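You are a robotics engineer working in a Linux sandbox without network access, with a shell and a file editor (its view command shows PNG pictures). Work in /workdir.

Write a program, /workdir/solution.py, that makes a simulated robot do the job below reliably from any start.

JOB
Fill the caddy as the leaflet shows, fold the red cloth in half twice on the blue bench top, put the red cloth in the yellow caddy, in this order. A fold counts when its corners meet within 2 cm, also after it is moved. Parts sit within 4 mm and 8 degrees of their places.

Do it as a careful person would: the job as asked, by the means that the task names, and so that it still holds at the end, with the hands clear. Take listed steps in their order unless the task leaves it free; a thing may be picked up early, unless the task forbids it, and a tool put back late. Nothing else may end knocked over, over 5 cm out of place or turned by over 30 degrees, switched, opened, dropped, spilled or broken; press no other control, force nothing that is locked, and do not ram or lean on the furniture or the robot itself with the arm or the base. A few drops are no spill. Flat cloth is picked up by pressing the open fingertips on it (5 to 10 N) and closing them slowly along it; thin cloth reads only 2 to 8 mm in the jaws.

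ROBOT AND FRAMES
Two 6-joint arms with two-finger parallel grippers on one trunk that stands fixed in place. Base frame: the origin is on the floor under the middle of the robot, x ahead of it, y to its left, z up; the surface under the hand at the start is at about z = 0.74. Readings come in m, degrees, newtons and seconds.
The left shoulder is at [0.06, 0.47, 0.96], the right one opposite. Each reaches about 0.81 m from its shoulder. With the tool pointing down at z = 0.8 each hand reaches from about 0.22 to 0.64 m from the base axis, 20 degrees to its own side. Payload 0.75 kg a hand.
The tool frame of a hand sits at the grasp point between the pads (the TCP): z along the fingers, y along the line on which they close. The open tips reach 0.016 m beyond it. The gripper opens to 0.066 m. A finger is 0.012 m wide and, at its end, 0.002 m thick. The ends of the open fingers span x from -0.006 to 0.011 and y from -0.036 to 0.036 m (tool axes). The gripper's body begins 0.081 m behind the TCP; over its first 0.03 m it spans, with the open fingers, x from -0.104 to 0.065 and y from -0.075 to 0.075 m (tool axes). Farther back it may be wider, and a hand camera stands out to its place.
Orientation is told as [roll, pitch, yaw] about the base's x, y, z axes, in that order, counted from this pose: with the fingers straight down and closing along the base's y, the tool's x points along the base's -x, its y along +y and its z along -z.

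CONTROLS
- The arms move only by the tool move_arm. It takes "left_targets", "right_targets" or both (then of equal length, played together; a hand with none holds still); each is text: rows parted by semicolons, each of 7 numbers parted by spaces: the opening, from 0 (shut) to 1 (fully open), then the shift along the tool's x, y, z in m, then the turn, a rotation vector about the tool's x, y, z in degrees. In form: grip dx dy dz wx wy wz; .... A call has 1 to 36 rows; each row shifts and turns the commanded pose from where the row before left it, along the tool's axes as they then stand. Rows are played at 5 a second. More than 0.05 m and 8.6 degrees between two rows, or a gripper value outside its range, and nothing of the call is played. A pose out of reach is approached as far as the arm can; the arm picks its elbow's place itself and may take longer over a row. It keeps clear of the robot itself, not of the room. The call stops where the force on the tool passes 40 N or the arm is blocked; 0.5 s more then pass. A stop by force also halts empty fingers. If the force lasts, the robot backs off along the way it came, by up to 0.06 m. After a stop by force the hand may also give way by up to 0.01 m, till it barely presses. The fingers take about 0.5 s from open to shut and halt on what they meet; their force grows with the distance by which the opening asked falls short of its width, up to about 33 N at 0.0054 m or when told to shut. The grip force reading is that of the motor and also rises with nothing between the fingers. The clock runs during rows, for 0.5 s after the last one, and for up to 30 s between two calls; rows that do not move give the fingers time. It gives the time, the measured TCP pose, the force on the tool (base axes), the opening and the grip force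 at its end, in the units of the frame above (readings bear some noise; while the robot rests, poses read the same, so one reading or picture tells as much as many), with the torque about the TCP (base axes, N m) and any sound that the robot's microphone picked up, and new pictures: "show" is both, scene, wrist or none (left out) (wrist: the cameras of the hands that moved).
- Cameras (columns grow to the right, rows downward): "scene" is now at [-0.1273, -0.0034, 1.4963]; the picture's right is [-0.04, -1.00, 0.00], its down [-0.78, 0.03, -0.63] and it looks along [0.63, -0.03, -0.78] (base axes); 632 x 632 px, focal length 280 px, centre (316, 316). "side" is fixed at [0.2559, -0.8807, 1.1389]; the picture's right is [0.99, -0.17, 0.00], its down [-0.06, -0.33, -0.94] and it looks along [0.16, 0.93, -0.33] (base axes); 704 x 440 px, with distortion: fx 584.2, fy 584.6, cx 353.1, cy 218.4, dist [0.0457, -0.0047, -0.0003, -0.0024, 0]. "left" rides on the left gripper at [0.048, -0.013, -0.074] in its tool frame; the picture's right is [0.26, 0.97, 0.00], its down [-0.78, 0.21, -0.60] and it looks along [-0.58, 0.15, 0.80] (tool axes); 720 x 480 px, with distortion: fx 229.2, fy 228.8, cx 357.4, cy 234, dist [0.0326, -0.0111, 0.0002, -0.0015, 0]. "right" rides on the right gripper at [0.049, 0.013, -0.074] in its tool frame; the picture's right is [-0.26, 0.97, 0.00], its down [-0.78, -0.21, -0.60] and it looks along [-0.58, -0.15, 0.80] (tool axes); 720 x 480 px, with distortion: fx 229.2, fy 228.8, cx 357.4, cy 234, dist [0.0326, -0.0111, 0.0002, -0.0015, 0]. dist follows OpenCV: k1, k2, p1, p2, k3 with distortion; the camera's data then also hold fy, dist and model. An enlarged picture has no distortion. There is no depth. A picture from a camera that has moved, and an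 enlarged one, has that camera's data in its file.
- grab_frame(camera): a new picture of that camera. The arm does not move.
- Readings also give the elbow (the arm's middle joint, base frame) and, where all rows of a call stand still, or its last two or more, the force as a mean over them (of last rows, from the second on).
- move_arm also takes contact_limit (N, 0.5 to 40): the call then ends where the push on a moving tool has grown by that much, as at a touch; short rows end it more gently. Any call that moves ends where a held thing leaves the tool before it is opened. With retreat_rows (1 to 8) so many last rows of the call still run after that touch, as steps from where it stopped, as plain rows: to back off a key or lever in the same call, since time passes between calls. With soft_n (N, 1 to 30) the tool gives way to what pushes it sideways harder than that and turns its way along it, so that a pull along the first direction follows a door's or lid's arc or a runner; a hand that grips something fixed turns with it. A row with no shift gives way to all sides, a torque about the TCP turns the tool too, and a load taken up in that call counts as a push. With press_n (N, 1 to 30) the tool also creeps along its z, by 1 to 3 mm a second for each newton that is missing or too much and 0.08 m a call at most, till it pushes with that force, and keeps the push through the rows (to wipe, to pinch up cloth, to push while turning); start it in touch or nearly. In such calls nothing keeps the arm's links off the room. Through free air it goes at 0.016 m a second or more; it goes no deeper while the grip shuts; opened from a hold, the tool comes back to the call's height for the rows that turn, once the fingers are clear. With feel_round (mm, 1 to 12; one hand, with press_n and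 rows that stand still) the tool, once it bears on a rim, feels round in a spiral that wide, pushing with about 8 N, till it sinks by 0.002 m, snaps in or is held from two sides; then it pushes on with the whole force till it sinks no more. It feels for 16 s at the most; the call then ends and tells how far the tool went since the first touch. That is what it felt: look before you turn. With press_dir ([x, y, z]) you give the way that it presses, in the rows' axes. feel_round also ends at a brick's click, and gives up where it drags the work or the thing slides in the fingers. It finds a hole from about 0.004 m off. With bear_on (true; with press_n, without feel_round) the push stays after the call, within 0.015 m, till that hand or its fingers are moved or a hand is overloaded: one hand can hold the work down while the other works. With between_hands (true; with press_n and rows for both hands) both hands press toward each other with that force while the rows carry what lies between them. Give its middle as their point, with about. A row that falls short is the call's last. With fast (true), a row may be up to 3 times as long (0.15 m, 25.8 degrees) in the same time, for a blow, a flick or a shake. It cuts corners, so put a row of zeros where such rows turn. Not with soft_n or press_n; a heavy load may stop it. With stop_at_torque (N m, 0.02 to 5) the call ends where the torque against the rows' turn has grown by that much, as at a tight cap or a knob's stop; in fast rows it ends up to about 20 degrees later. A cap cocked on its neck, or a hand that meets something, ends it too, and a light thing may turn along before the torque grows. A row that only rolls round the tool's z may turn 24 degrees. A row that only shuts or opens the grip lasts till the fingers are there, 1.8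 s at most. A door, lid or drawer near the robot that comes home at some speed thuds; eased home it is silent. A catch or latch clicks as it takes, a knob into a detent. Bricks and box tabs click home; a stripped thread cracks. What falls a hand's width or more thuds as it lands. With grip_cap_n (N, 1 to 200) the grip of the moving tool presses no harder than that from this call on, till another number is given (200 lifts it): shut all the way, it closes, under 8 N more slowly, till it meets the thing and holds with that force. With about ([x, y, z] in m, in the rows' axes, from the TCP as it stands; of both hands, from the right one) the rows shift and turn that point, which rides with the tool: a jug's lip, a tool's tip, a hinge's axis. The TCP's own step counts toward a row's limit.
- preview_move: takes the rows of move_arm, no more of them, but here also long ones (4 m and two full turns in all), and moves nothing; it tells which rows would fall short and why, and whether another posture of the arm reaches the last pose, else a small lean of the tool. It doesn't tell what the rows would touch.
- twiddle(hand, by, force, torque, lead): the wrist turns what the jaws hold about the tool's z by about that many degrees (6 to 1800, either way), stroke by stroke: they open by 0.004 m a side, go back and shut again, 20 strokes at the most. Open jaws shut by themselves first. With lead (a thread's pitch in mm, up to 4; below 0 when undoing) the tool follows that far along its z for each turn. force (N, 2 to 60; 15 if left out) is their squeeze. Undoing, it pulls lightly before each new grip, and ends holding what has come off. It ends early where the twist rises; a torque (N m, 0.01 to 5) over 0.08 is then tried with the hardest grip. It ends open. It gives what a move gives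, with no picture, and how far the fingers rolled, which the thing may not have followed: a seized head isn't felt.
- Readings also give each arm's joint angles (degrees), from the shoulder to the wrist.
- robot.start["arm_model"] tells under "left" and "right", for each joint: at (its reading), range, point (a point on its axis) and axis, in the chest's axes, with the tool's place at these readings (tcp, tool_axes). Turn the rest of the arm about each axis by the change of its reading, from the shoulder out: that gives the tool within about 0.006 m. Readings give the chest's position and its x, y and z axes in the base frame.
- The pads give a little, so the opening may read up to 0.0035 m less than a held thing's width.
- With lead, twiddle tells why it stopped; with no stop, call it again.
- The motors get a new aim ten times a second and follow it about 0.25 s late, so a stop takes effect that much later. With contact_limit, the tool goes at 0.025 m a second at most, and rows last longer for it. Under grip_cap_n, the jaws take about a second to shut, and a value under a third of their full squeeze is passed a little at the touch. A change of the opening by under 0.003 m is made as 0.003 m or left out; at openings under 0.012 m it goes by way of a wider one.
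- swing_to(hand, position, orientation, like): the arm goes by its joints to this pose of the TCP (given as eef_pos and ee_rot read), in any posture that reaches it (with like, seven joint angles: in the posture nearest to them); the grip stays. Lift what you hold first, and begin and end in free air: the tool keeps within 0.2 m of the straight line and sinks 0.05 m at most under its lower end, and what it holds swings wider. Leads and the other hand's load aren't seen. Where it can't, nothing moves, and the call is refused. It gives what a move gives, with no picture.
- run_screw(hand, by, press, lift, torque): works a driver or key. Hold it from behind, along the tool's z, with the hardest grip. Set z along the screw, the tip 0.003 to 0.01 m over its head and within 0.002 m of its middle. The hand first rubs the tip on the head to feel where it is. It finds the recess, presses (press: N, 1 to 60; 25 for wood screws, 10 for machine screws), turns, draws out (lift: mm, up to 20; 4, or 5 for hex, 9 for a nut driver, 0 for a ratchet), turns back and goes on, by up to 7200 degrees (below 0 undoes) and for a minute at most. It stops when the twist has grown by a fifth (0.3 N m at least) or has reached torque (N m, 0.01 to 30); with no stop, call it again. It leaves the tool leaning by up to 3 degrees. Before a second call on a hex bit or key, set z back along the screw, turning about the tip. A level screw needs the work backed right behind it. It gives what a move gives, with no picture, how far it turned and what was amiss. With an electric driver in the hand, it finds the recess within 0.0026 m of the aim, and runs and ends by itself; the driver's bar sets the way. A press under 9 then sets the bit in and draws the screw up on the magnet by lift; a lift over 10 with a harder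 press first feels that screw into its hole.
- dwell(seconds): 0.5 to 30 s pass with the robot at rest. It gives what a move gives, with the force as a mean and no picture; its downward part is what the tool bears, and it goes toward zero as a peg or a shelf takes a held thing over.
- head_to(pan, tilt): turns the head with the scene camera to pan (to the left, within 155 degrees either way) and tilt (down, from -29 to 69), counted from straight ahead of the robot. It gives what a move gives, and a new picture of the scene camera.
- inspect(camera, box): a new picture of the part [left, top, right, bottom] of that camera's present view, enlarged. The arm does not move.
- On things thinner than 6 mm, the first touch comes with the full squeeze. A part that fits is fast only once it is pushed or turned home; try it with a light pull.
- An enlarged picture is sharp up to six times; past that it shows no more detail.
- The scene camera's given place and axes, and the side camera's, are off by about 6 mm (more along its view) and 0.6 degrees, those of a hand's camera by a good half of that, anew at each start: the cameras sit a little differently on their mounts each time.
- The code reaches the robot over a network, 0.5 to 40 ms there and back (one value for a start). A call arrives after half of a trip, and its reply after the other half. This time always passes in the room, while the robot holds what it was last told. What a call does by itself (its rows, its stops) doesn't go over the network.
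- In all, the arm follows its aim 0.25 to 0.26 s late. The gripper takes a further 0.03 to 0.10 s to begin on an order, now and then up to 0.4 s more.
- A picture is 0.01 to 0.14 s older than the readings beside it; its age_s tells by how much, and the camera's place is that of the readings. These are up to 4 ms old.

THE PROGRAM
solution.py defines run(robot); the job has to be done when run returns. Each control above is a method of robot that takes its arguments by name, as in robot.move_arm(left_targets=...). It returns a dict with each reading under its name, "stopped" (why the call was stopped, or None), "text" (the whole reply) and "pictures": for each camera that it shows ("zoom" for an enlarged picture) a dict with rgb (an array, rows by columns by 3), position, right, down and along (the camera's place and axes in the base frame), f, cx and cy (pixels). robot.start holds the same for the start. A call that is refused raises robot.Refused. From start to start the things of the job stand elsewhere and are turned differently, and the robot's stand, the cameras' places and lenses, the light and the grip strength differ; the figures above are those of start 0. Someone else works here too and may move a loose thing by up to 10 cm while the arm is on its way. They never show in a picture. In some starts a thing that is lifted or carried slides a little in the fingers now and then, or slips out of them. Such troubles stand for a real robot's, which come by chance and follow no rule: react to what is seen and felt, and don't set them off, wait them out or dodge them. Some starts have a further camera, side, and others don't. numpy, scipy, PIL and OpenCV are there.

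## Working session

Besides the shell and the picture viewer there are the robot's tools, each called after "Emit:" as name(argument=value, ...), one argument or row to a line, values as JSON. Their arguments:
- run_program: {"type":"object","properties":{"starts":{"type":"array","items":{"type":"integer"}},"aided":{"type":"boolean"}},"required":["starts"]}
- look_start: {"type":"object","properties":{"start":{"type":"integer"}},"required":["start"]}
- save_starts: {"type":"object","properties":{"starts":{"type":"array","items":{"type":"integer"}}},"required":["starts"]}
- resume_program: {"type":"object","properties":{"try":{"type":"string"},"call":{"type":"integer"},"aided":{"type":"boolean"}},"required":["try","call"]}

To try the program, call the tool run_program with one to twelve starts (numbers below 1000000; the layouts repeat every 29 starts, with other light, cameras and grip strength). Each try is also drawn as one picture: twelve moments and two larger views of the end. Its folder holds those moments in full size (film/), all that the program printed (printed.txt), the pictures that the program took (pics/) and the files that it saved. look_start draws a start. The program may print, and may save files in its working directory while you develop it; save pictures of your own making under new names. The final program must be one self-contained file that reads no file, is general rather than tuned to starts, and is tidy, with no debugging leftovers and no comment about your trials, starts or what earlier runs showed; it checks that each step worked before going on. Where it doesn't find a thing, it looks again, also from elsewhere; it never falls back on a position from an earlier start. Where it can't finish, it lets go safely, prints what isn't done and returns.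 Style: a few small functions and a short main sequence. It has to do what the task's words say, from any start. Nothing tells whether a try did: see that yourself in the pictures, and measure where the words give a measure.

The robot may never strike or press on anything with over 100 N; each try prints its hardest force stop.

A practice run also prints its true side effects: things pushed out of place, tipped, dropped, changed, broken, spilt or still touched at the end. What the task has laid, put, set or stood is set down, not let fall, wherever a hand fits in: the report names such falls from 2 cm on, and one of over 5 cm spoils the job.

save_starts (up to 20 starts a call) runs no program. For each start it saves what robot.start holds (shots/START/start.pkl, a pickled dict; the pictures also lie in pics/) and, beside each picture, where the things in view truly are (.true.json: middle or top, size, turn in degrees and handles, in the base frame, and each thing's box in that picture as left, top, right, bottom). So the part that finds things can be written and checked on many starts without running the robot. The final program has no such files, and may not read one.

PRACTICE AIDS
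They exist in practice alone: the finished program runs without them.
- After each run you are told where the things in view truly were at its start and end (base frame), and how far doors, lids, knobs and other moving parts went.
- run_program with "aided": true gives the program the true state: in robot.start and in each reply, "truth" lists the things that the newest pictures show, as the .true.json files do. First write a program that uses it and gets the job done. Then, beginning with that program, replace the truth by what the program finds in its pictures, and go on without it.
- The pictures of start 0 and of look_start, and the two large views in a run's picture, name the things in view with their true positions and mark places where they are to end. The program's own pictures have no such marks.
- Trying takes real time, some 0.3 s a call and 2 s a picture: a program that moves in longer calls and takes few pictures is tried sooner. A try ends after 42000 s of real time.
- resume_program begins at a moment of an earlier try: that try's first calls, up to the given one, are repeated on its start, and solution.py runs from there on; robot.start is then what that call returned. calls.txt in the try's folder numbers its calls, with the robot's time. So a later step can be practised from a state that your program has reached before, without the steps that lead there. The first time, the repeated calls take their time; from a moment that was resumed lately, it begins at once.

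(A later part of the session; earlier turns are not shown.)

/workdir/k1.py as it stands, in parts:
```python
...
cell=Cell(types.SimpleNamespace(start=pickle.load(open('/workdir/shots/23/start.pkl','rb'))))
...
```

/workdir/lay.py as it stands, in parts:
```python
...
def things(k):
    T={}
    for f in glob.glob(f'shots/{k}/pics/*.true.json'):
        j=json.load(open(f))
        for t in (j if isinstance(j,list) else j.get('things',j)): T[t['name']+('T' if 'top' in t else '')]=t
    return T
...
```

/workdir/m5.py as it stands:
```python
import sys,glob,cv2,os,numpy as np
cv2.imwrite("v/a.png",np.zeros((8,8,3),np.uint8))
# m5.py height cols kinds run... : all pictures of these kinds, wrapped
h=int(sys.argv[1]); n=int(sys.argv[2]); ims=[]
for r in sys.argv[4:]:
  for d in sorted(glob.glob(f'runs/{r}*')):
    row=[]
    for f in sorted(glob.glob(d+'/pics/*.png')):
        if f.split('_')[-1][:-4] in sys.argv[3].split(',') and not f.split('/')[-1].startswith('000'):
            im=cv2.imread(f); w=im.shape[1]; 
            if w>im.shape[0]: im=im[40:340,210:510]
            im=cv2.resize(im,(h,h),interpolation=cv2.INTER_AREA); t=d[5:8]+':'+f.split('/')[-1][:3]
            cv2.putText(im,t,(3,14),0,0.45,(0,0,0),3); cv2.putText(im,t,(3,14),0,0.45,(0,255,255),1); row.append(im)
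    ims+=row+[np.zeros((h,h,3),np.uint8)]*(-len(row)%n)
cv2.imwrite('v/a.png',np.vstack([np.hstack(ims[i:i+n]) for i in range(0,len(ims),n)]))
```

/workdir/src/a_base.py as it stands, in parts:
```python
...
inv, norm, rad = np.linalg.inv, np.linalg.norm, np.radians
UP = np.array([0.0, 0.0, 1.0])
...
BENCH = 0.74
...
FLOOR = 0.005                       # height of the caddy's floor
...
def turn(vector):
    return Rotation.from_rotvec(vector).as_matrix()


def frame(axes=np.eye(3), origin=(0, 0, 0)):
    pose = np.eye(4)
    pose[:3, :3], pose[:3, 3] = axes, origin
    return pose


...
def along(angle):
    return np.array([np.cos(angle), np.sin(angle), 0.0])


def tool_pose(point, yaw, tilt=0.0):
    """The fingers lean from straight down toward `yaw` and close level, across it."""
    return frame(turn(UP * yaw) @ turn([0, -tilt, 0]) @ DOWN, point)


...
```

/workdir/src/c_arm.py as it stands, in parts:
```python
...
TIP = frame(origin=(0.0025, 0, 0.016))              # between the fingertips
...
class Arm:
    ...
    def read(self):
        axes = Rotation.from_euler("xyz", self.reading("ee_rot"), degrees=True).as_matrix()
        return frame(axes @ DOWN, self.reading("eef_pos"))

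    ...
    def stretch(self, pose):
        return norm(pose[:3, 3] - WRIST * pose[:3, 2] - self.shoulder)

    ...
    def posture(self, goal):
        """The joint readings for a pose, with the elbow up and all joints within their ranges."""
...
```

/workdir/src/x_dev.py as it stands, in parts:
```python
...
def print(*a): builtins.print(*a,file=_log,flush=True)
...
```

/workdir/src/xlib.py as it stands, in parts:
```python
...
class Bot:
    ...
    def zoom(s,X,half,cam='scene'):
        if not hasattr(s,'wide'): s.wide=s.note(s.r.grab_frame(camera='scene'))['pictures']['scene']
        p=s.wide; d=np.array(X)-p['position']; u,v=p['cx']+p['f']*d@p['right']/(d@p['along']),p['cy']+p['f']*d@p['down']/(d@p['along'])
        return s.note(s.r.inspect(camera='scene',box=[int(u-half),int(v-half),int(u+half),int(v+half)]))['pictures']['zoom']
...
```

```bash
cd /workdir; cut -c1-260 runs/068*/log.txt; python3 m5.py 280 7 zoom,left 068
```

```text
JOB 0 067_start23 {'state': '043_start23', 'f': 'lay_test'}
 cloth [[272, 246, 3], [268, 236, 3], [274, 232, 6], [280, 234, 1]] 0.762 0.27
sight left 70 156 [ 0.8 -1.2 -0.3 -0.2 -0.1 -0.1]
end l t 719.1 [0.42  0.611 0.76 ] [-0.1 -1.7 -0.6 -0.3  0.5 -0.7] F [-9.2, -5.0, 8.3] gap 0.0655 0.0
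end cloth [[340, 679, -2], [336, 670, 2], [342, 666, 7], [348, 668, -3]] 0.76 0.27
slid cloth [[335, 677, -5], [331, 668, 1], [337, 665, 5], [343, 666, -4]] 0.759 0.28
slid rel [[0, 0, 0], [-4, -9, 6], [2, -12, 10], [8, -11, 1]] SPREAD 16 open 0.28
under l t 731.4 [0.369 0.64  0.745] [-0.4 -0.2 -1.7  0.   0.1  0.1] F [-5.1, -5.5, 6.3] gap 0.0655 0.0
shut l t 734.7 [0.359 0.655 0.762]  F [2.9, 2.7, -3.4] gap 0.0049 23.3
shut cloth [[347, 669, 36], [340, 662, 35], [345, 657, 35], [350, 662, 26]] 0.776 0.26
 corners in tool [[-3, 3, -39], [6, 3, -38], [6, -2, -33], [-1, 5, -27]] 0.0049 23.3
d [ 0.506 -0.862 -0.   ] 0.19630905395765974
hang cloth [[416, 543, 247], [410, 536, 248], [414, 532, 249], [422, 533, 240]] 0.989 0.13
 corners in tool [[-4, 2, -40], [5, 1, -39], [5, -2, -35], [-2, 3, -26]] 0.0041 23.2
[np.float64(0.507), np.float64(0.586), np.float64(0.586), np.float64(0.582), np.float64(0.563), np.float64(0.527), np.float64(0.489), np.float64(0.458), np.float64(0.443)] [60, 66, 62, 60, 59, 56, 53, 49, 46]
over cloth [[420, -171, 232], [412, -177, 232], [416, -182, 233], [424, -181, 225]] 0.973 0.12
[[73.0, -145.0, 107.0], [62.0, -42.0, 143.0], [-86.0, -102.0, 103.0], [35.0, -172.0, 48.0]]
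touch cloth [[412, -142, 197], [405, -149, 198], [408, -153, 198], [416, -152, 190]] 0.938 0.14
half cloth [[384, -69, 123], [377, -75, 124], [380, -80, 124], [388, -77, 115]] 0.864 0.2
TEXT 750.9 left hand out of reach, approached as far as the arm can: row 3 (row 3: joint 6 at its end (1 is at the shoulder); short by 0.009 m and 0.0 degrees)
laid l t 750.9 [ 0.382 -0.063  0.827] [ 16.2 -35.7  56.8  -3.3  -1.2  -0.1] F [3.3, -10.7, -10.3] gap 0.0041 23.2
laid cloth [[375, -47, 97], [367, -54, 97], [371, -59, 97], [378, -56, 88]] 0.837 0.23
laid rel [[0, 0, 0], [-8, -7, 0], [-4, -12, 0], [3, -9, -9]] SPREAD 14 open 0.23
TEXT 753.1 left hand out of reach, approached as far as the arm can: row 2 (row 2: joint 6 at its end (1 is at the shoulder); short by 0.008 m and 1.0 degrees)
in cloth [[364, -23, 7], [362, -29, 8], [365, -35, 10], [372, -40, 6]] 0.774 0.26
in rel [[0, 0, 0], [-2, -6, 1], [1, -12, 3], [8, -17, -1]] SPREAD 19 open 0.26
in caddy [[-84.0, 83.0, 7.0], [-86.0, 76.0, 8.0], [-82.0, 71.0, 10.0], [-74.0, 67.0, 6.0]] [[57.0, 67.0, 27.0], [-84.0, 83.0, 7.0], [-111.0, -92.0, 6.0], [35.0, -116.0, 22.0]]
```

View /workdir/v/a.png

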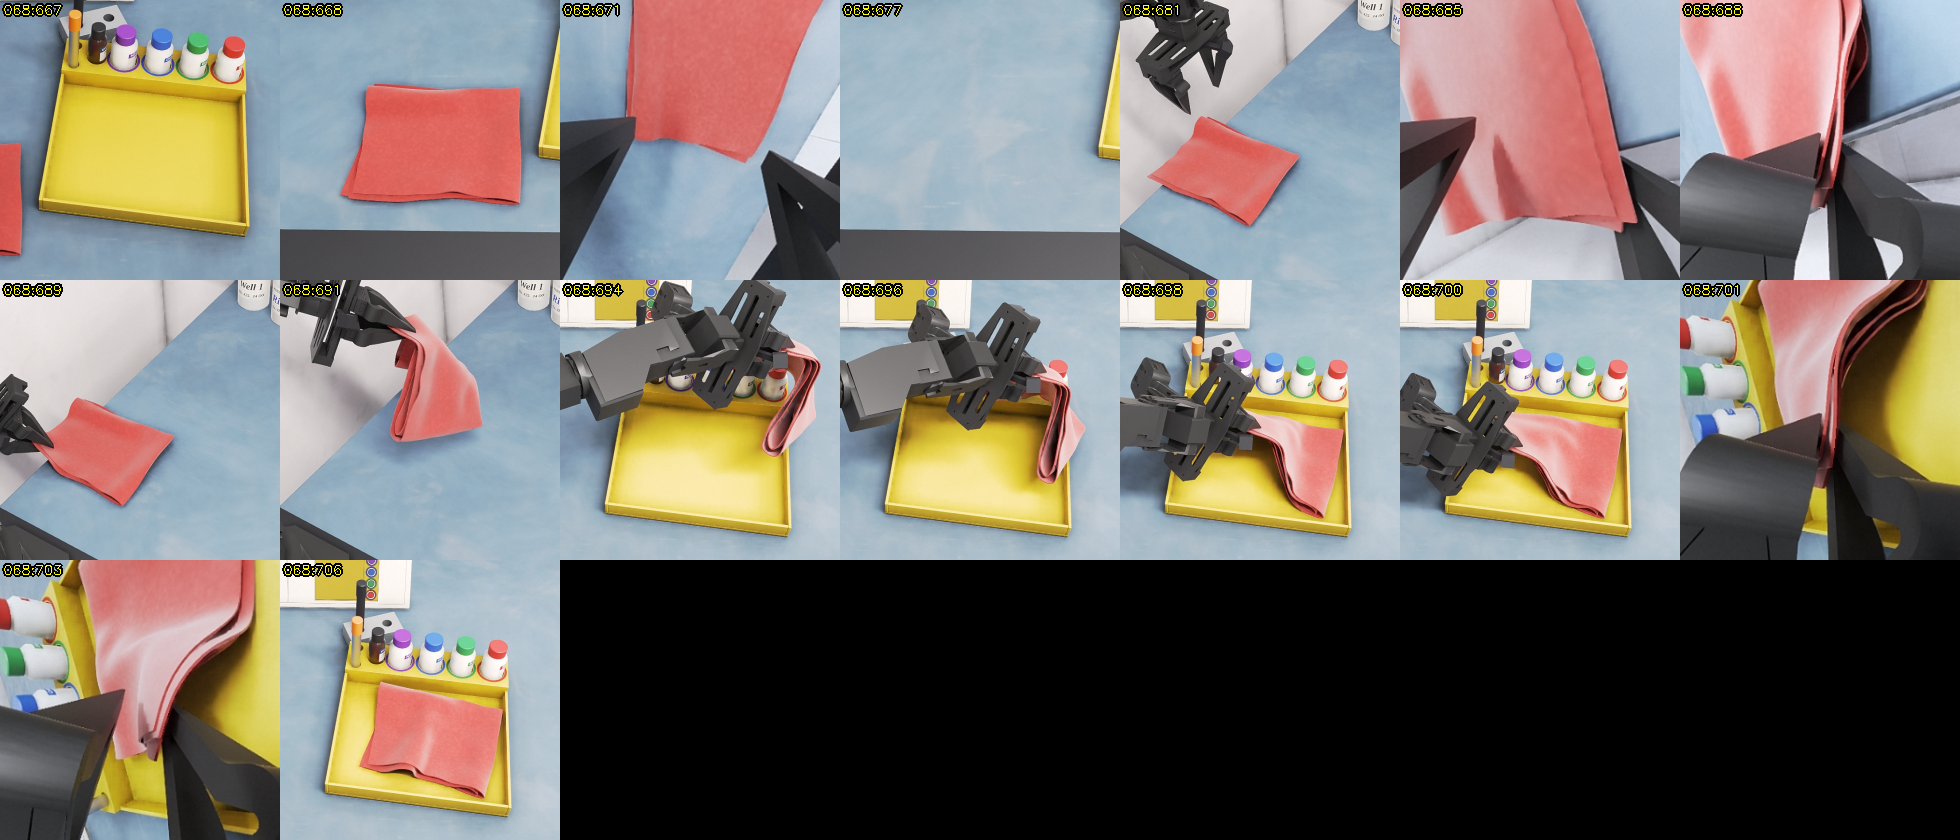

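```bash
cd /workdir; cat k1.py; cat > t1.py <<'E'
exec(open('/workdir/k1.py').read())
def tip_pose(point, yaw, tilt=0.0, roll=0.0): return frame(turn(along(yaw) * roll) @ tool_pose(point, yaw, tilt)[:3, :3], point) @ inv(TIP)
L=cell.left
T=tip_pose((0,0,0),rad(45),0,-rad(45))@TIP; d=along(rad(-59)); v=d*.078; length=.196
for cx,cy,yaw in ((.425,-.128,-8),(.39,-.11,0),(.39,-.08,-10),(.39,-.13,10)):
  B=frame(turn(UP*rad(yaw)),(cx,cy,BENCH))@frame(origin=(-.036,0,FLOOR)); print(cx,cy,yaw)
  for s,z,lean in [(.3,1.55,15),(.75,1.45,18),(.78,1.1,15),(.68,.9,12),(.5,.72,2),(.33,.5,-6),(.13,.27,-13),(0,.07,-17)]:
    P=B@frame(turn(np.cross(d,UP)*rad(lean))@T[:3,:3],-v+d*s*length+UP*z*length)@inv(TIP)
    try: print(s,z,lean,round(L.stretch(P),3),np.degrees(L.posture(P)).round())
    except Trouble as t: print(s,z,lean,round(L.stretch(P),3),t)
E
python3 t1.py
```

```text
import pickle,types,os
os.chdir('/tmp')
exec(''.join(open(f'/workdir/src/{n}.py').read() for n in 'a_base b_view b_item c_arm x_cloth w_cloth'.split()))
np.set_printoptions(precision=3,suppress=True,linewidth=170)
cell=Cell(types.SimpleNamespace(start=pickle.load(open('/workdir/shots/23/start.pkl','rb'))))
L,R=cell.arms
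def post(a,P):
    try: return np.degrees(a.posture(P)).round().astype(int).tolist(),round(a.stretch(P),2)
    except Trouble as t: return str(t)[:22],round(a.stretch(P),2)
0.425 -0.128 -8
0.3 1.55 15 0.513 [ 62.  24.  75. -16.  22. 113.]
0.75 1.45 18 0.581 [ 63.  46.  44. -14.  29. 110.]
0.78 1.1 15 0.578 [ 63.  51.  46. -16.  25. 113.]
0.68 0.9 12 0.56 [ 63.  48.  56. -20.  20. 116.]
0.5 0.72 2 0.547 [ 63.  46.  62. -16.  26. 112.]
0.33 0.5 -6 0.533 [ 63.  45.  68. -15.  29. 110.]
0.13 0.27 -13 0.513 [ 63.  45.  75. -16.  29. 110.]
0 0.07 -17 0.5 [ 63.  46.  80. -17.  27. 112.]
0.39 -0.11 0
0.3 1.55 15 0.495 [ 69.  20.  82. -44.  27. 146.]
0.75 1.45 18 0.561 [ 68.  39.  56. -38.  29. 138.]
0.78 1.1 15 0.557 [ 68.  45.  57. -42.  26. 144.]
0.68 0.9 12 0.539 [ 68.  43.  66. -48.  23. 150.]
0.5 0.72 2 0.526 [ 68.  41.  71. -36.  28. 139.]
0.33 0.5 -6 0.512 [ 68.  41.  76. -32.  30. 135.]
0.13 0.27 -13 0.493 [ 68.  41.  82. -30.  30. 135.]
0 0.07 -17 0.48 [ 69.  43.  86. -30.  29. 136.]
0.39 -0.08 -10
0.3 1.55 15 0.458 [ 63.  13.  93. -17.  15. 113.]
0.75 1.45 18 0.523 [ 64.  30.  72. -18.  17. 115.]
0.78 1.1 15 0.519 [ 64.  36.  73. -26.  12. 122.]
0.68 0.9 12 0.5 [ 64.  36.  80. -35.  10. 131.]
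0.5 0.72 2 0.487 [ 64.  34.  84. -21.  16. 117.]
0.33 0.5 -6 0.473 [ 63.  34.  89. -20.  19. 114.]
0.13 0.27 -13 0.453 [ 63.  35.  94. -20.  20. 114.]
0 0.07 -17 0.44 [ 63.  37.  98. -23.  18. 117.]
0.39 -0.13 10
0.3 1.55 15 0.533 [ 74.  29.  68. -51.  41. 157.]
0.75 1.45 18 0.595 [ 71.  52.  32. -42.  46. 143.]
0.78 1.1 15 0.592 [ 70.  56.  36. -44.  42. 148.]
0.68 0.9 12 0.575 [ 71.  53.  48. -48.  38. 155.]
0.5 0.72 2 0.563 [ 71.  50.  55. -40.  42. 148.]
0.33 0.5 -6 0.55 [ 72.  49.  61. -35.  43. 146.]
0.13 0.27 -13 0.531 [ 72.  48.  69. -32.  42. 146.]
0 0.07 -17 0.52 [ 73.  50.  73. -31.  40. 147.]
```

```bash
cd /workdir; cat f1.py; python3 f1.py 2>&1 | cut -c1-210 | tail -n 40; python3 - <<'E'
from lay import *
for k in list(range(0,40,3)):
    c=np.array(things(k)['red cloth']['own_corners'])[:,:2]*1e3; X=(c[3]+c[2]-c[0]-c[1])/2; Y=(c[0]+c[3]-c[1]-c[2])/2
    print(k,np.linalg.norm(X).round(),np.linalg.norm(Y).round(),np.degrees(np.arcsin(X@Y/np.linalg.norm(X)/np.linalg.norm(Y))).round(2),end=' | ')
E
```

```text
import glob,re,sys,numpy as np
for r in sys.argv[1:]:
  for d in sorted(glob.glob(f'runs/{r}*')):
    t=open(d+'/log.txt').read()
    if 'FOLD1' not in t: continue
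    t=t[:t.index('FOLD1')+60]
    g=lambda tag: np.array(eval(re.search(tag+r' cloth (\[\[.*?\]\])',t)[1]))
    c0,lo,up=g(''),g('1low'),g('1up')
    X=(c0[3]+c0[2]-c0[0]-c0[1])[:2]; X=X/np.linalg.norm(X)
    pl=[np.array(re.search(r'press %s t \S+ \[(.*?)\]'%s,t)[1].split(),float)*1e3 for s in 'lr']
    nip=[re.search(r'NIP %s (.*)'%s,t)[1] for s in 'lr']
    print(d[5:],re.search('FOLD1.*top \S+',t)[0][6:],'| pulled',((lo-c0)[:,:2]@X).round().astype(int),'| hang z',up[:,2],'gape',up[3,:2]-up[0,:2],up[2,:2]-up[1,:2],'| off',[round((p[:2]-c0[:,:2].mean(0))@X) for p in pl],'stops',t.count('STOP'))
/workdir/f1.py:12: SyntaxWarning: invalid escape sequence '\S'
  print(d[5:],re.search('FOLD1.*top \S+',t)[0][6:],'| pulled',((lo-c0)[:,:2]@X).round().astype(int),'| hang z',up[:,2],'gape',up[3,:2]-up[0,:2],up[2,:2]-up[1,:2],'| off',[round((p[:2]-c0[:,:2].mean(0))@X) for p
0 298.0 382.0 -1.85 | 3 299.0 382.0 -1.87 | 6 298.0 382.0 -1.79 | 9 299.0 383.0 -1.75 | 12 299.0 382.0 -1.75 | 15 299.0 382.0 -1.83 | 18 299.0 382.0 -1.79 | 21 299.0 382.0 -1.81 | 24 299.0 382.0 -1.85 | 27 299.0 382.0 -1.86 | 30 299.0 383.0 -1.68 | 33 299.0 382.0 -1.87 | 36 299.0 383.0 -1.87 | 39 299.0 383.0 -1.75 | 
```

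```bash
cd /workdir; python3 f1.py 03 04 2>/dev/null | cut -c1-200; python3 m5.py 300 6 zoom,left 042
```

```text
(no output)
```

View /workdir/v/a.png

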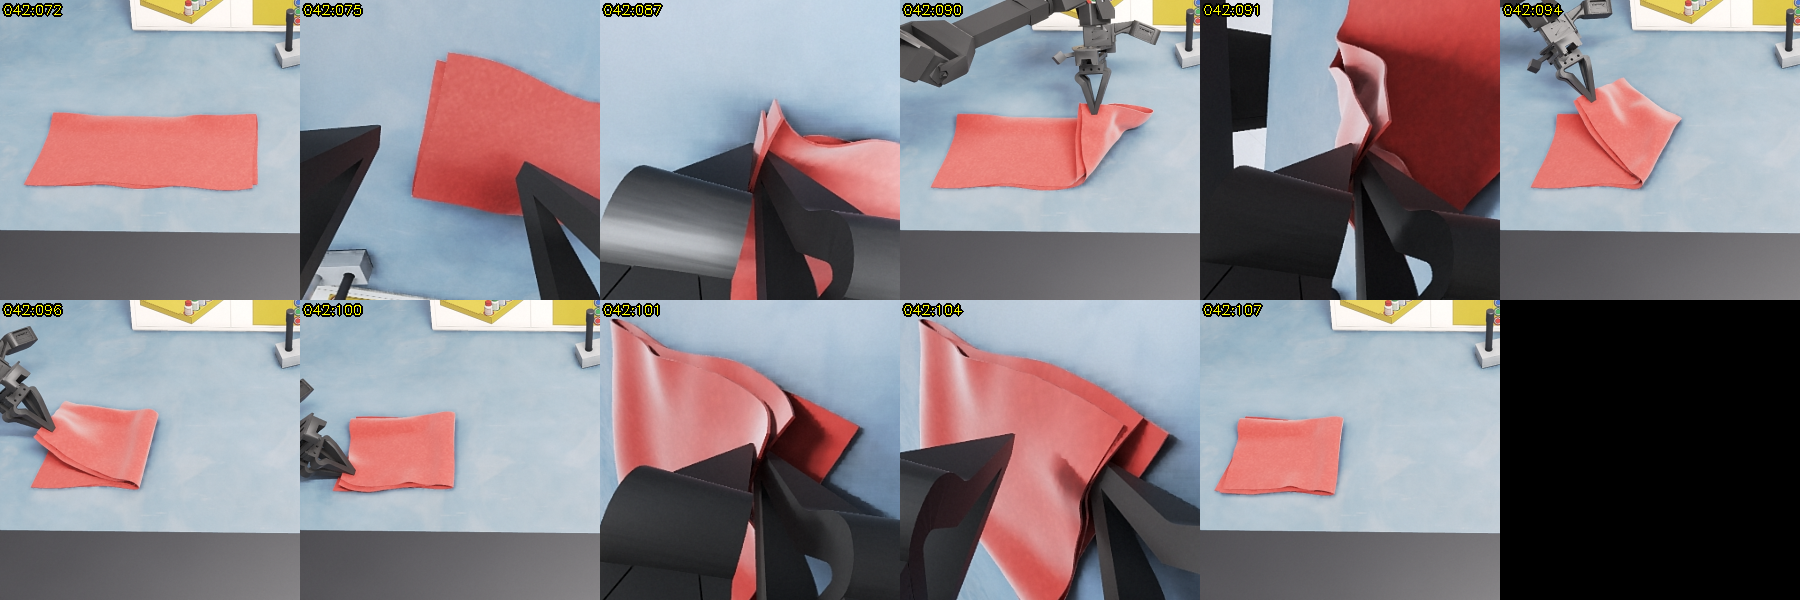

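```bash
cd /workdir; grep -l FOLD1 runs/*/log.txt | cut -c6-8 | uniq | tr '\n' ' '; echo; for r in $(grep -l FOLD1 runs/*/log.txt | cut -c6-8 | uniq); do python3 f1.py $r 2>/dev/null; done | cut -c1-200; sed -n 1,40p runs/040_start23/log.txt | cut -c1-170 | sed -n '9,24p'; cut -c1-170 runs/042_start23/log.txt
```

```text
032 034 036 037 038 039 040 
036_start12 dx 6 7 dy -14 -7 top 0.758 | pulled [ 28  23 -29 -27] | hang z [45 47 50 41] gape [  8 -20] [ 3 -8] | off [-5, 3] stops 1
036_start16 dx 2 8 dy -12 -7 top 0.756 | pulled [ 41  27 -31 -22] | hang z [57 46 49 48] gape [ 21 -10] [12 -7] | off [-1, 8] stops 1
036_start21 dx -1 10 dy -17 -8 top 0.759 | pulled [ 42  21 -35 -19] | hang z [57 48 52 42] gape [ 13 -24] [ 10 -14] | off [-1, 4] stops 0
036_start22 dx 5 6 dy -11 -4 top 0.757 | pulled [ 44  15 -34 -18] | hang z [34 45 51 33] gape [ 12 -15] [ 3 -9] | off [0, 5] stops 0
036_start23 dx 5 8 dy -14 -8 top 0.758 | pulled [ 25  27 -27 -29] | hang z [44 44 47 39] gape [  9 -22] [ 2 -9] | off [-3, 4] stops 1
036_start28 dx 3 10 dy -13 -9 top 0.759 | pulled [ 32  21 -32 -20] | hang z [36 40 44 34] gape [  2 -17] [  5 -10] | off [-6, 5] stops 0
037_start16 dx 16 -3 dy -13 -16 top 0.767 | pulled [ 39  26 -32 -23] | hang z [60 37 43 49] gape [ 24 -14] [  0 -14] | off [-5, 3] stops 0
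037_start22 dx 2 0 dy -7 -5 top 0.759 | pulled [ 41  22 -31 -41] | hang z [36 46 48 38] gape [  5 -11] [22 -5] | off [0, 7] stops 2
037_start28 dx 7 2 dy -12 -11 top 0.759 | pulled [ 33  24 -30 -23] | hang z [46 47 48 43] gape [  2 -17] [19 -9] | off [-6, 3] stops 0
038_start12 dx 4 4 dy -13 -9 top 0.759 | pulled [ 29  28 -33 -30] | hang z [45 48 45 42] gape [  6 -21] [17 -6] | off [-5, 4] stops 1
038_start16 dx 6 -2 dy -14 -13 top 0.759 | pulled [ 41  26 -35 -18] | hang z [52 52 53 48] gape [ 14 -11] [19 -8] | off [-4, 6] stops 1
038_start21 dx 7 1 dy -16 -10 top 0.759 | pulled [ 30  27 -25 -22] | hang z [47 45 44 42] gape [ 18 -25] [22 -6] | off [-3, 3] stops 0
038_start22 dx 0 2 dy -6 -2 top 0.762 | pulled [ 39  29 -34 -46] | hang z [53 46 51 63] gape [ 14 -19] [22  1] | off [5, 5] stops 1
038_start23 dx 7 2 dy -14 -10 top 0.759 | pulled [ 20  22 -31 -29] | hang z [49 45 43 44] gape [  2 -23] [22 -7] | off [-3, 8] stops 0
038_start28 dx 6 1 dy -9 -4 top 0.765 | pulled [ 39  23 -30 -18] | hang z [48 54 58 45] gape [ 12 -20] [ 9 -8] | off [-5, 4] stops 0
039_start12 dx 9 1 dy -16 -12 top 0.759 | pulled [ 26  23 -33 -29] | hang z [49 49 48 40] gape [  2 -25] [ 4 -7] | off [-6, 9] stops 0
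039_start14 dx -10 16 dy -27 -9 top 0.759 | pulled [ 36  24 -26 -15] | hang z [76 42 47 43] gape [ 28 -31] [  9 -15] | off [-6, 6] stops 2
039_start16 dx 34 1 dy -17 -18 top 0.758 | pulled [ 30  29 -30 -23] | hang z [58 46 52 50] gape [ 17 -13] [  4 -11] | off [0, 6] stops 1
039_start19 dx 9 1 dy -17 -10 top 0.759 | pulled [ 32  20 -31 -25] | hang z [45 41 40 41] gape [ 11 -23] [15 -8] | off [-8, 7] stops 0
039_start21 dx 14 9 dy -11 -5 top 0.759 | pulled [ 30  23 -33 -24] | hang z [48 43 46 42] gape [ 18 -24] [ 9 -8] | off [-2, 7] stops 1
039_start22 dx -5 3 dy -2 0 top 0.763 | pulled [ 39  17 -33 -48] | hang z [49 48 52 66] gape [ 20 -11] [16 -2] | off [5, 4] stops 0
039_start23 dx 6 8 dy -14 -9 top 0.758 | pulled [ 26  30 -27 -27] | hang z [44 45 47 41] gape [ 12 -20] [  5 -11] | off [-6, 4] stops 1
040_start12 dx 6 2 dy -14 -10 top 0.759 | pulled [ 26  32 -28 -30] | hang z [47 49 46 42] gape [  7 -22] [26 -7] | off [-5, 6] stops 1
040_start16 dx 29 3 dy 31 1 top 0.77 | pulled [ 17  25 -26 -61] | hang z [62 52 53 64] gape [75 28] [24  2] | off [-1, 5] stops 1
040_start19 dx 8 3 dy -4 -21 top 0.764 | pulled [ 35  27 -27 -23] | hang z [81 50 51 50] gape [ 34 -21] [ 17 -16] | off [-4, 3] stops 1
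040_start21 dx -15 2 dy -23 -20 top 0.76 | pulled [ 35  27 -32 -17] | hang z [80 50 51 47] gape [ 34 -31] [ 14 -17] | off [-1, 4] stops 1
040_start22 dx 73 64 dy -14 -47 top 0.758 | pulled [ 44  16 -32 -18] | hang z [76 46 48 42] gape [ 16 -35] [ 22 -28] | off [0, 4] stops 0
040_start23 dx 4 8 dy -18 -8 top 0.758 | pulled [ 23  26 -30 -28] | hang z [45 47 49 42] gape [  3 -21] [  7 -13] | off [-2, 6] stops 0
1 {}
 cloth [[239, 342, 1], [247, -40, 2], [545, -43, 1], [538, 339, 1]] 0.743 1.0
sight left 120 171 [-0.2 -1.9 -1.7  0.2 -0.1  0. ]
sight right 118 171 [ 0.3  2.2 -0.8 -0.  -0.2 -0. ]
press l t 36.9 [0.392 0.315 0.757] [ 1.   0.2  0.3  0.  -0.2  0.2] F [1.1, -0.9, 23.2] gap 0.0461 0.1
press r t 48.6 [ 0.396 -0.027  0.757] [ 0.1 -0.1  0.1  0.3 -0.2  0.1] F [6.0, 8.3, 18.3] gap 0.0461 0.0
half [(0.0111, 3.1), (0.0116, 0.0)]
FIRM 0.07 [(0.0041, 6.6), (0.0037, 2.8)] [(0.0026, 23.1), (0.0026, 23.2)]
NIP l 1 0.0026 23.1 [ 1.  -0.1  0.7 -0.1 -0.3  0.2]
NIP r 1 0.0026 23.2 [ 1.   0.6  0.5  0.5 -0.2  0.1]
1low cloth [[262, 343, 1], [273, -39, 2], [515, -43, 1], [510, 337, 1]] 0.78 0.87
1up cloth [[281, 409, 45], [273, 33, 47], [280, 20, 49], [284, 388, 42]] 0.932 0.1
gaps [0.0026, 0.0026]
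1done cloth [[313, 421, 3], [309, 39, 4], [317, 31, 1], [317, 403, 1]] 0.758 0.53
FOLD1 dx 4 8 dy -18 -8 top 0.758 0.53
sight right 44 138 [-0.   0.9  0.5  0.2 -0.2  0.1]
JOB 1 040_start23 {'al': 45, 'h': 0.08}
 cloth [[313, 421, 3], [309, 39, 4], [317, 31, 1], [317, 403, 1]] 0.758 0.53
tiltL 0.0
sight left 113 151 [ 1.1  0.9 -1.2 -0.   0.1  0. ]
press l t 88.1 [0.338 0.048 0.757] [-0.7  1.2 -0.4  0.3  0.   0.3] F [-1.5, 3.0, 17.6] gap 0.0427 0.1
half [(0.0116, 0.0)]
NIP l 0 0.0026 23.0 [-3.2 -3.9  0.1 -0.2  0.   0.1]
g [0.02 0.03 0.  ]
a cloth [[308, 408, 3], [418, 162, 94], [414, 158, 98], [316, 397, 1]] 0.838 0.42
corner-tip [[16.0, 26.0, 11.0], [12.0, 23.0, 15.0]] 0.0024
b cloth [[308, 408, 3], [428, 344, 84], [429, 337, 90], [316, 397, 1]] 0.83 0.34
c cloth [[308, 408, 3], [361, 394, 73], [366, 389, 79], [316, 397, 1]] 0.819 0.28
laid l t 108.5 [0.333 0.383 0.765] [-0.7 -0.7 -0.4 -0.1 -0.1 -0.2] F [-6.1, -0.3, 3.4] gap 0.0024 23.3
laid cloth [[302, 403, 3], [303, 388, 22], [310, 384, 28], [310, 393, 1]] 0.768 0.27
open cloth [[303, 405, 7], [301, 395, 8], [305, 392, 12], [310, 395, 1]] 0.761 0.27
2done cloth [[302, 433, 3], [298, 423, 3], [303, 419, 6], [310, 422, 1]] 0.761 0.28
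2 rel [[0, 0, 0], [-4, -10, 0], [1, -14, 3], [8, -11, -2]] SPREAD 14 open 0.28
```

```bash
cd /workdir; for r in 036_start12 037_start16 038_start12 039_start12 040_start12; do sed -n '/^def nip/,/^def lean\|^def flip\|^@guarded/p' runs/$r/solution.py | sed -n '1,/^    return o$/p;/^def first/,/^    return o/p' | awk '!s[$0]++' > /tmp/$r.txt; echo "== $r"; grep -h "first(cell" runs/$r/solution.py | grep -v "^def"; done; diff /tmp/036_start12.txt /tmp/037_start16.txt; echo ---; diff /tmp/037_start16.txt /tmp/038_start12.txt; echo ---; diff /tmp/038_start12.txt /tmp/039_start12.txt; echo ---; diff /tmp/039_start12.txt /tmp/040_start12.txt; for r in 039_start14 040_start19 040_start21 040_start22 040_start16 038_start21 038_start22 036_start22; do echo $r; grep -h "^NIP\|^gaps\|^half\|^FIRM" runs/$r/log.txt | head -n 5 | cut -c1-120 | tr '\n' ';'; echo; done
```

```text
== 036_start12
    o=first(cell,(.41,.19),rho); save(cell)
== 037_start16
    o=first(cell,(.375,.21),rho,way=-1); save(cell)
== 038_start12
    o=first(cell,(.39,.2),rho,way=-1); save(cell)
== 039_start12
    o=first(cell,(.39,.18 if way<0 else .12),rho,way=way); save(cell)
== 040_start12
    o=first(cell,(.39,.21),rho,way=way); save(cell)
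9,11c9,12
<     for i in range(3):
<         if all(a.reading('gripper_force')>14 for a in H): break
<         squeeze(cell,{a:[(a.aim,.03),(a.aim,0)] for a in H})
---
>     for i in range(4):
>         weak=[a for a in H if a.reading('gripper_force')<14]
>         if not weak: break
>         squeeze(cell,{a:[(shifted(a.aim,UP*.001),.03),(shifted(a.aim,UP*.001),0)] for a in weak})
---
9c9
<     for i in range(4):
---
>     for i,x in enumerate((.07,.09,.055,.12,.03,0)):
11,12c11,13
<         if not weak: break
<         squeeze(cell,{a:[(shifted(a.aim,UP*.001),.03),(shifted(a.aim,UP*.001),0)] for a in weak})
---
>         if not weak or not x: break
>         was=[(a.reading('finger_gap'),a.reading('gripper_force')) for a in weak]
>         squeeze(cell,{a:[(a.aim,x),(a.aim,0)] for a in weak}); print('FIRM',x,was,[(a.reading('finger_gap'),a.reading('gripper_force')) for a in weak])
---
---
039_start14
half [(0.0106, 2.6), (0.0106, 0.1)];FIRM 0.07 [(0.0026, 5.7), (0.0026, 5.2)] [(0.002, 25.9), (0.0023, 26.5)];NIP l 1 0.002 25.9 [ 1.9  1.3  1.6 -0.3 -0.4  0.1];NIP r 1 0.0023 26.5 [ 3.3  0.2  2.1  0.7 -0.3  0.2];gaps [0.002, 0.0023];
040_start19
half [(0.0104, 2.1), (0.0109, 0.0)];FIRM 0.07 [(0.0026, 7.1)] [(0.0018, 27.8)];NIP l 1 0.0018 27.8 [ 5.  -3.6  2.2 -0.4 -0.4 -0.1];NIP r 1 0.0026 28.1 [-2.7  3.2  1.8  0.6 -0.2  0.4];gaps [0.0018, 0.0026];
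040_start21
half [(0.0109, 2.3), (0.0106, 0.2)];FIRM 0.07 [(0.0029, 7.0)] [(0.0026, 33.1)];NIP l 1 0.0019 32.8 [-0.5 -4.2  0.5 -0.5 -0.6 -0. ];NIP r 1 0.0026 33.1 [-0.7 -0.2  1.8  0.1 -0.  -0. ];gaps [0.0019, 0.0026];
040_start22
half [(0.0112, 4.1), (0.011, 2.3)];FIRM 0.07 [(0.0025, 7.1), (0.0029, 5.9)] [(0.002, 29.8), (0.0025, 30.4)];NIP l 1 0.002 29.8 [ 0.7 -0.4  0.6 -0.  -0.   0.4];NIP r 1 0.0025 30.4 [-4.2  2.4  0.5  0.2 -0.   0.7];gaps [0.0019, 0.0025];
040_start16
half [(0.0119, 1.0), (0.0105, 0.3)];NIP l 0 0.0021 28.4 [ 0.5  0.1  1.3 -0.3 -0.3 -0.1];NIP r 0 0.0021 27.4 [ 1.  -2.4  1.5  0.2  0.   0.2];gaps [0.0021, 0.0021];half [(0.0101, 2.6)];
038_start21
half [(0.0118, 2.5), (0.0109, 2.3)];FIRM 0.07 [(0.0032, 8.1), (0.0029, 6.0)] [(0.0026, 32.8), (0.0026, 33.3)];NIP l 1 0.0026 32.8 [-1.9 -2.6  0.8 -0.  -0.4  1.1];NIP r 1 0.0026 33.3 [-2.8 -1.2 -0.3 -0.3 -0.2  0.5];gaps [0.0026, 0.0026];
038_start22
half [(0.0109, 1.2), (0.0103, 1.1)];FIRM 0.07 [(0.0029, 4.6), (0.0028, 8.8)] [(0.0024, 30.1), (0.0024, 30.3)];NIP l 1 0.0024 30.1 [ 8.7 -3.4  1.9 -0.2 -0.4  0.5];NIP r 1 0.0024 30.3 [-1.7  1.9  0.7  0.3 -0.3 -0.1];gaps [0.0025, 0.0024];
036_start22
half [(0.0112, 2.8), (0.0111, 1.5)];NIP l 2 0.0024 9.5 [ 0.4 -0.6  0.6 -0.2  0.   0.2];NIP r 2 0.003 5.3 [-0.9  6.6  0.5  0.7 -0.5  0.5];gaps [0.0024, 0.0029];half [(0.0108, 0.4)];
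```

```bash
cd /workdir; python3 - <<'E'
import glob,cv2,numpy as np
rows=[]
for r in '039_start14 040_start19 040_start21 040_start22 038_start21 038_start22'.split():
    f=sorted(glob.glob(f'runs/{r}/pics/*zoom.png')); 
    import json
    z=[x for x in f if cv2.imread(x).shape[0]==cv2.imread(x).shape[1]][1:5]
    col=[cv2.resize(cv2.imread(x),(330,330),interpolation=cv2.INTER_AREA)[60:290] for x in z[1:]]
    cv2.putText(col[0],r,(3,14),0,.5,(0,255,255),1); rows.append(np.vstack(col))
cv2.imwrite('v/a.png',np.hstack(rows))
E
```

```text
(no output)
```

View /workdir/v/a.png

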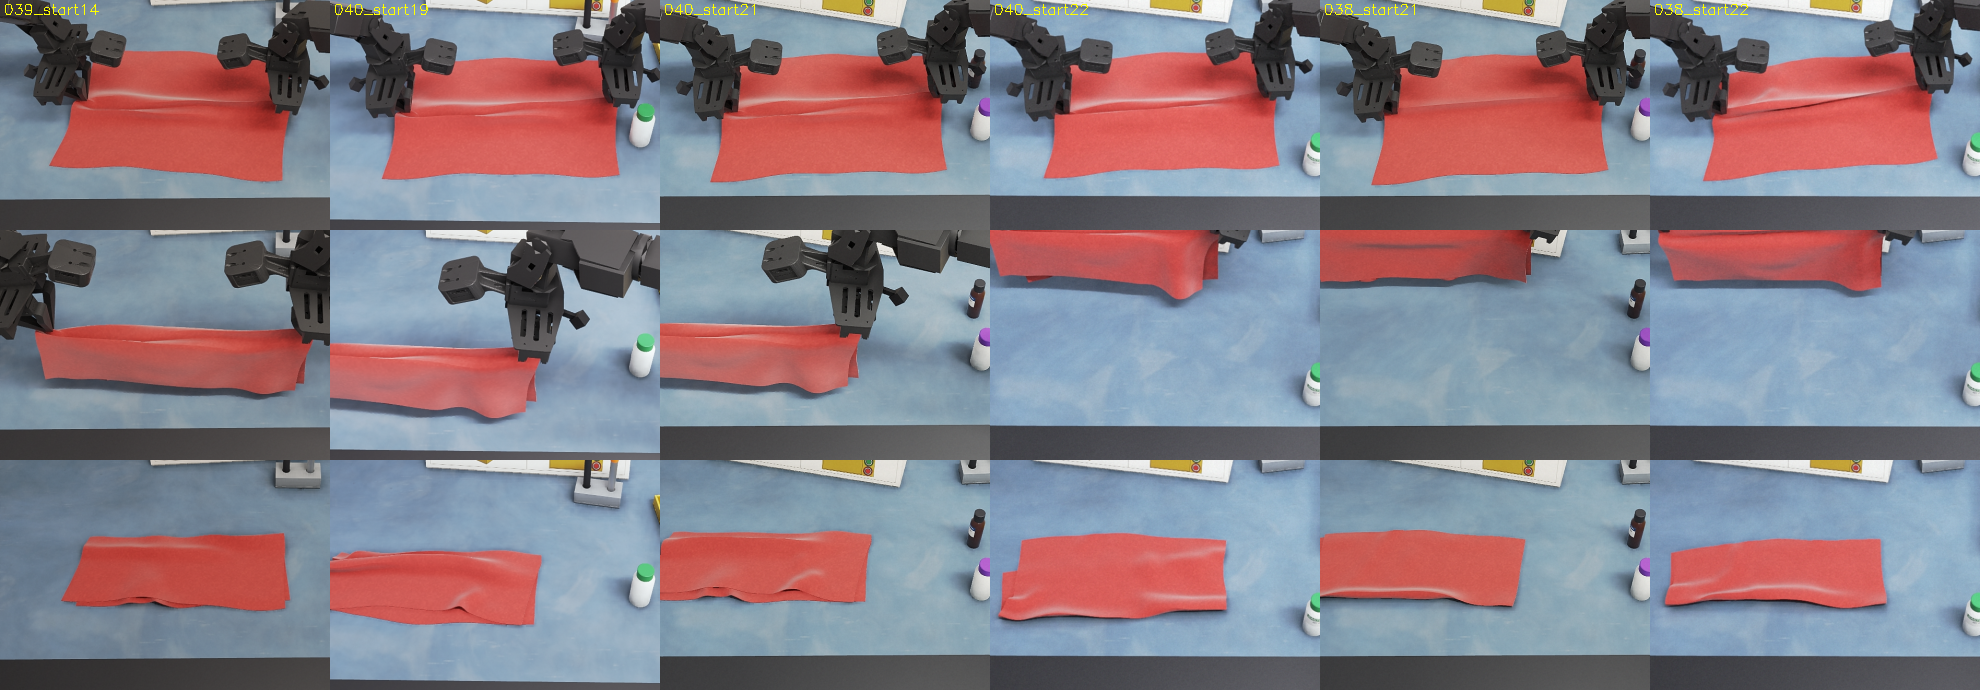

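```bash
cd /workdir; python3 - <<'E'
import glob,cv2,numpy as np
a=cv2.imread('runs/068_start23/pics/696_zoom.png'); b=cv2.imread('runs/068_start23/pics/691_zoom.png'); c=cv2.imread('runs/042_start23/pics/090_zoom.png'); print(a.shape)
n=a.shape[0]; f=lambda im,x0,y0,x1,y1: cv2.resize(im[int(y0*n):int(y1*n),int(x0*n):int(x1*n)],(600,600),interpolation=cv2.INTER_CUBIC)
d=cv2.imread('runs/068_start23/pics/701_left.png')
cv2.imwrite('v/a.png',np.hstack([f(b,.3,.1,.8,.6),f(c,.5,.25,.9,.65),cv2.resize(d[0:260,300:560],(600,600),interpolation=cv2.INTER_CUBIC)]))
E
```

```text
(632, 632, 3)
```

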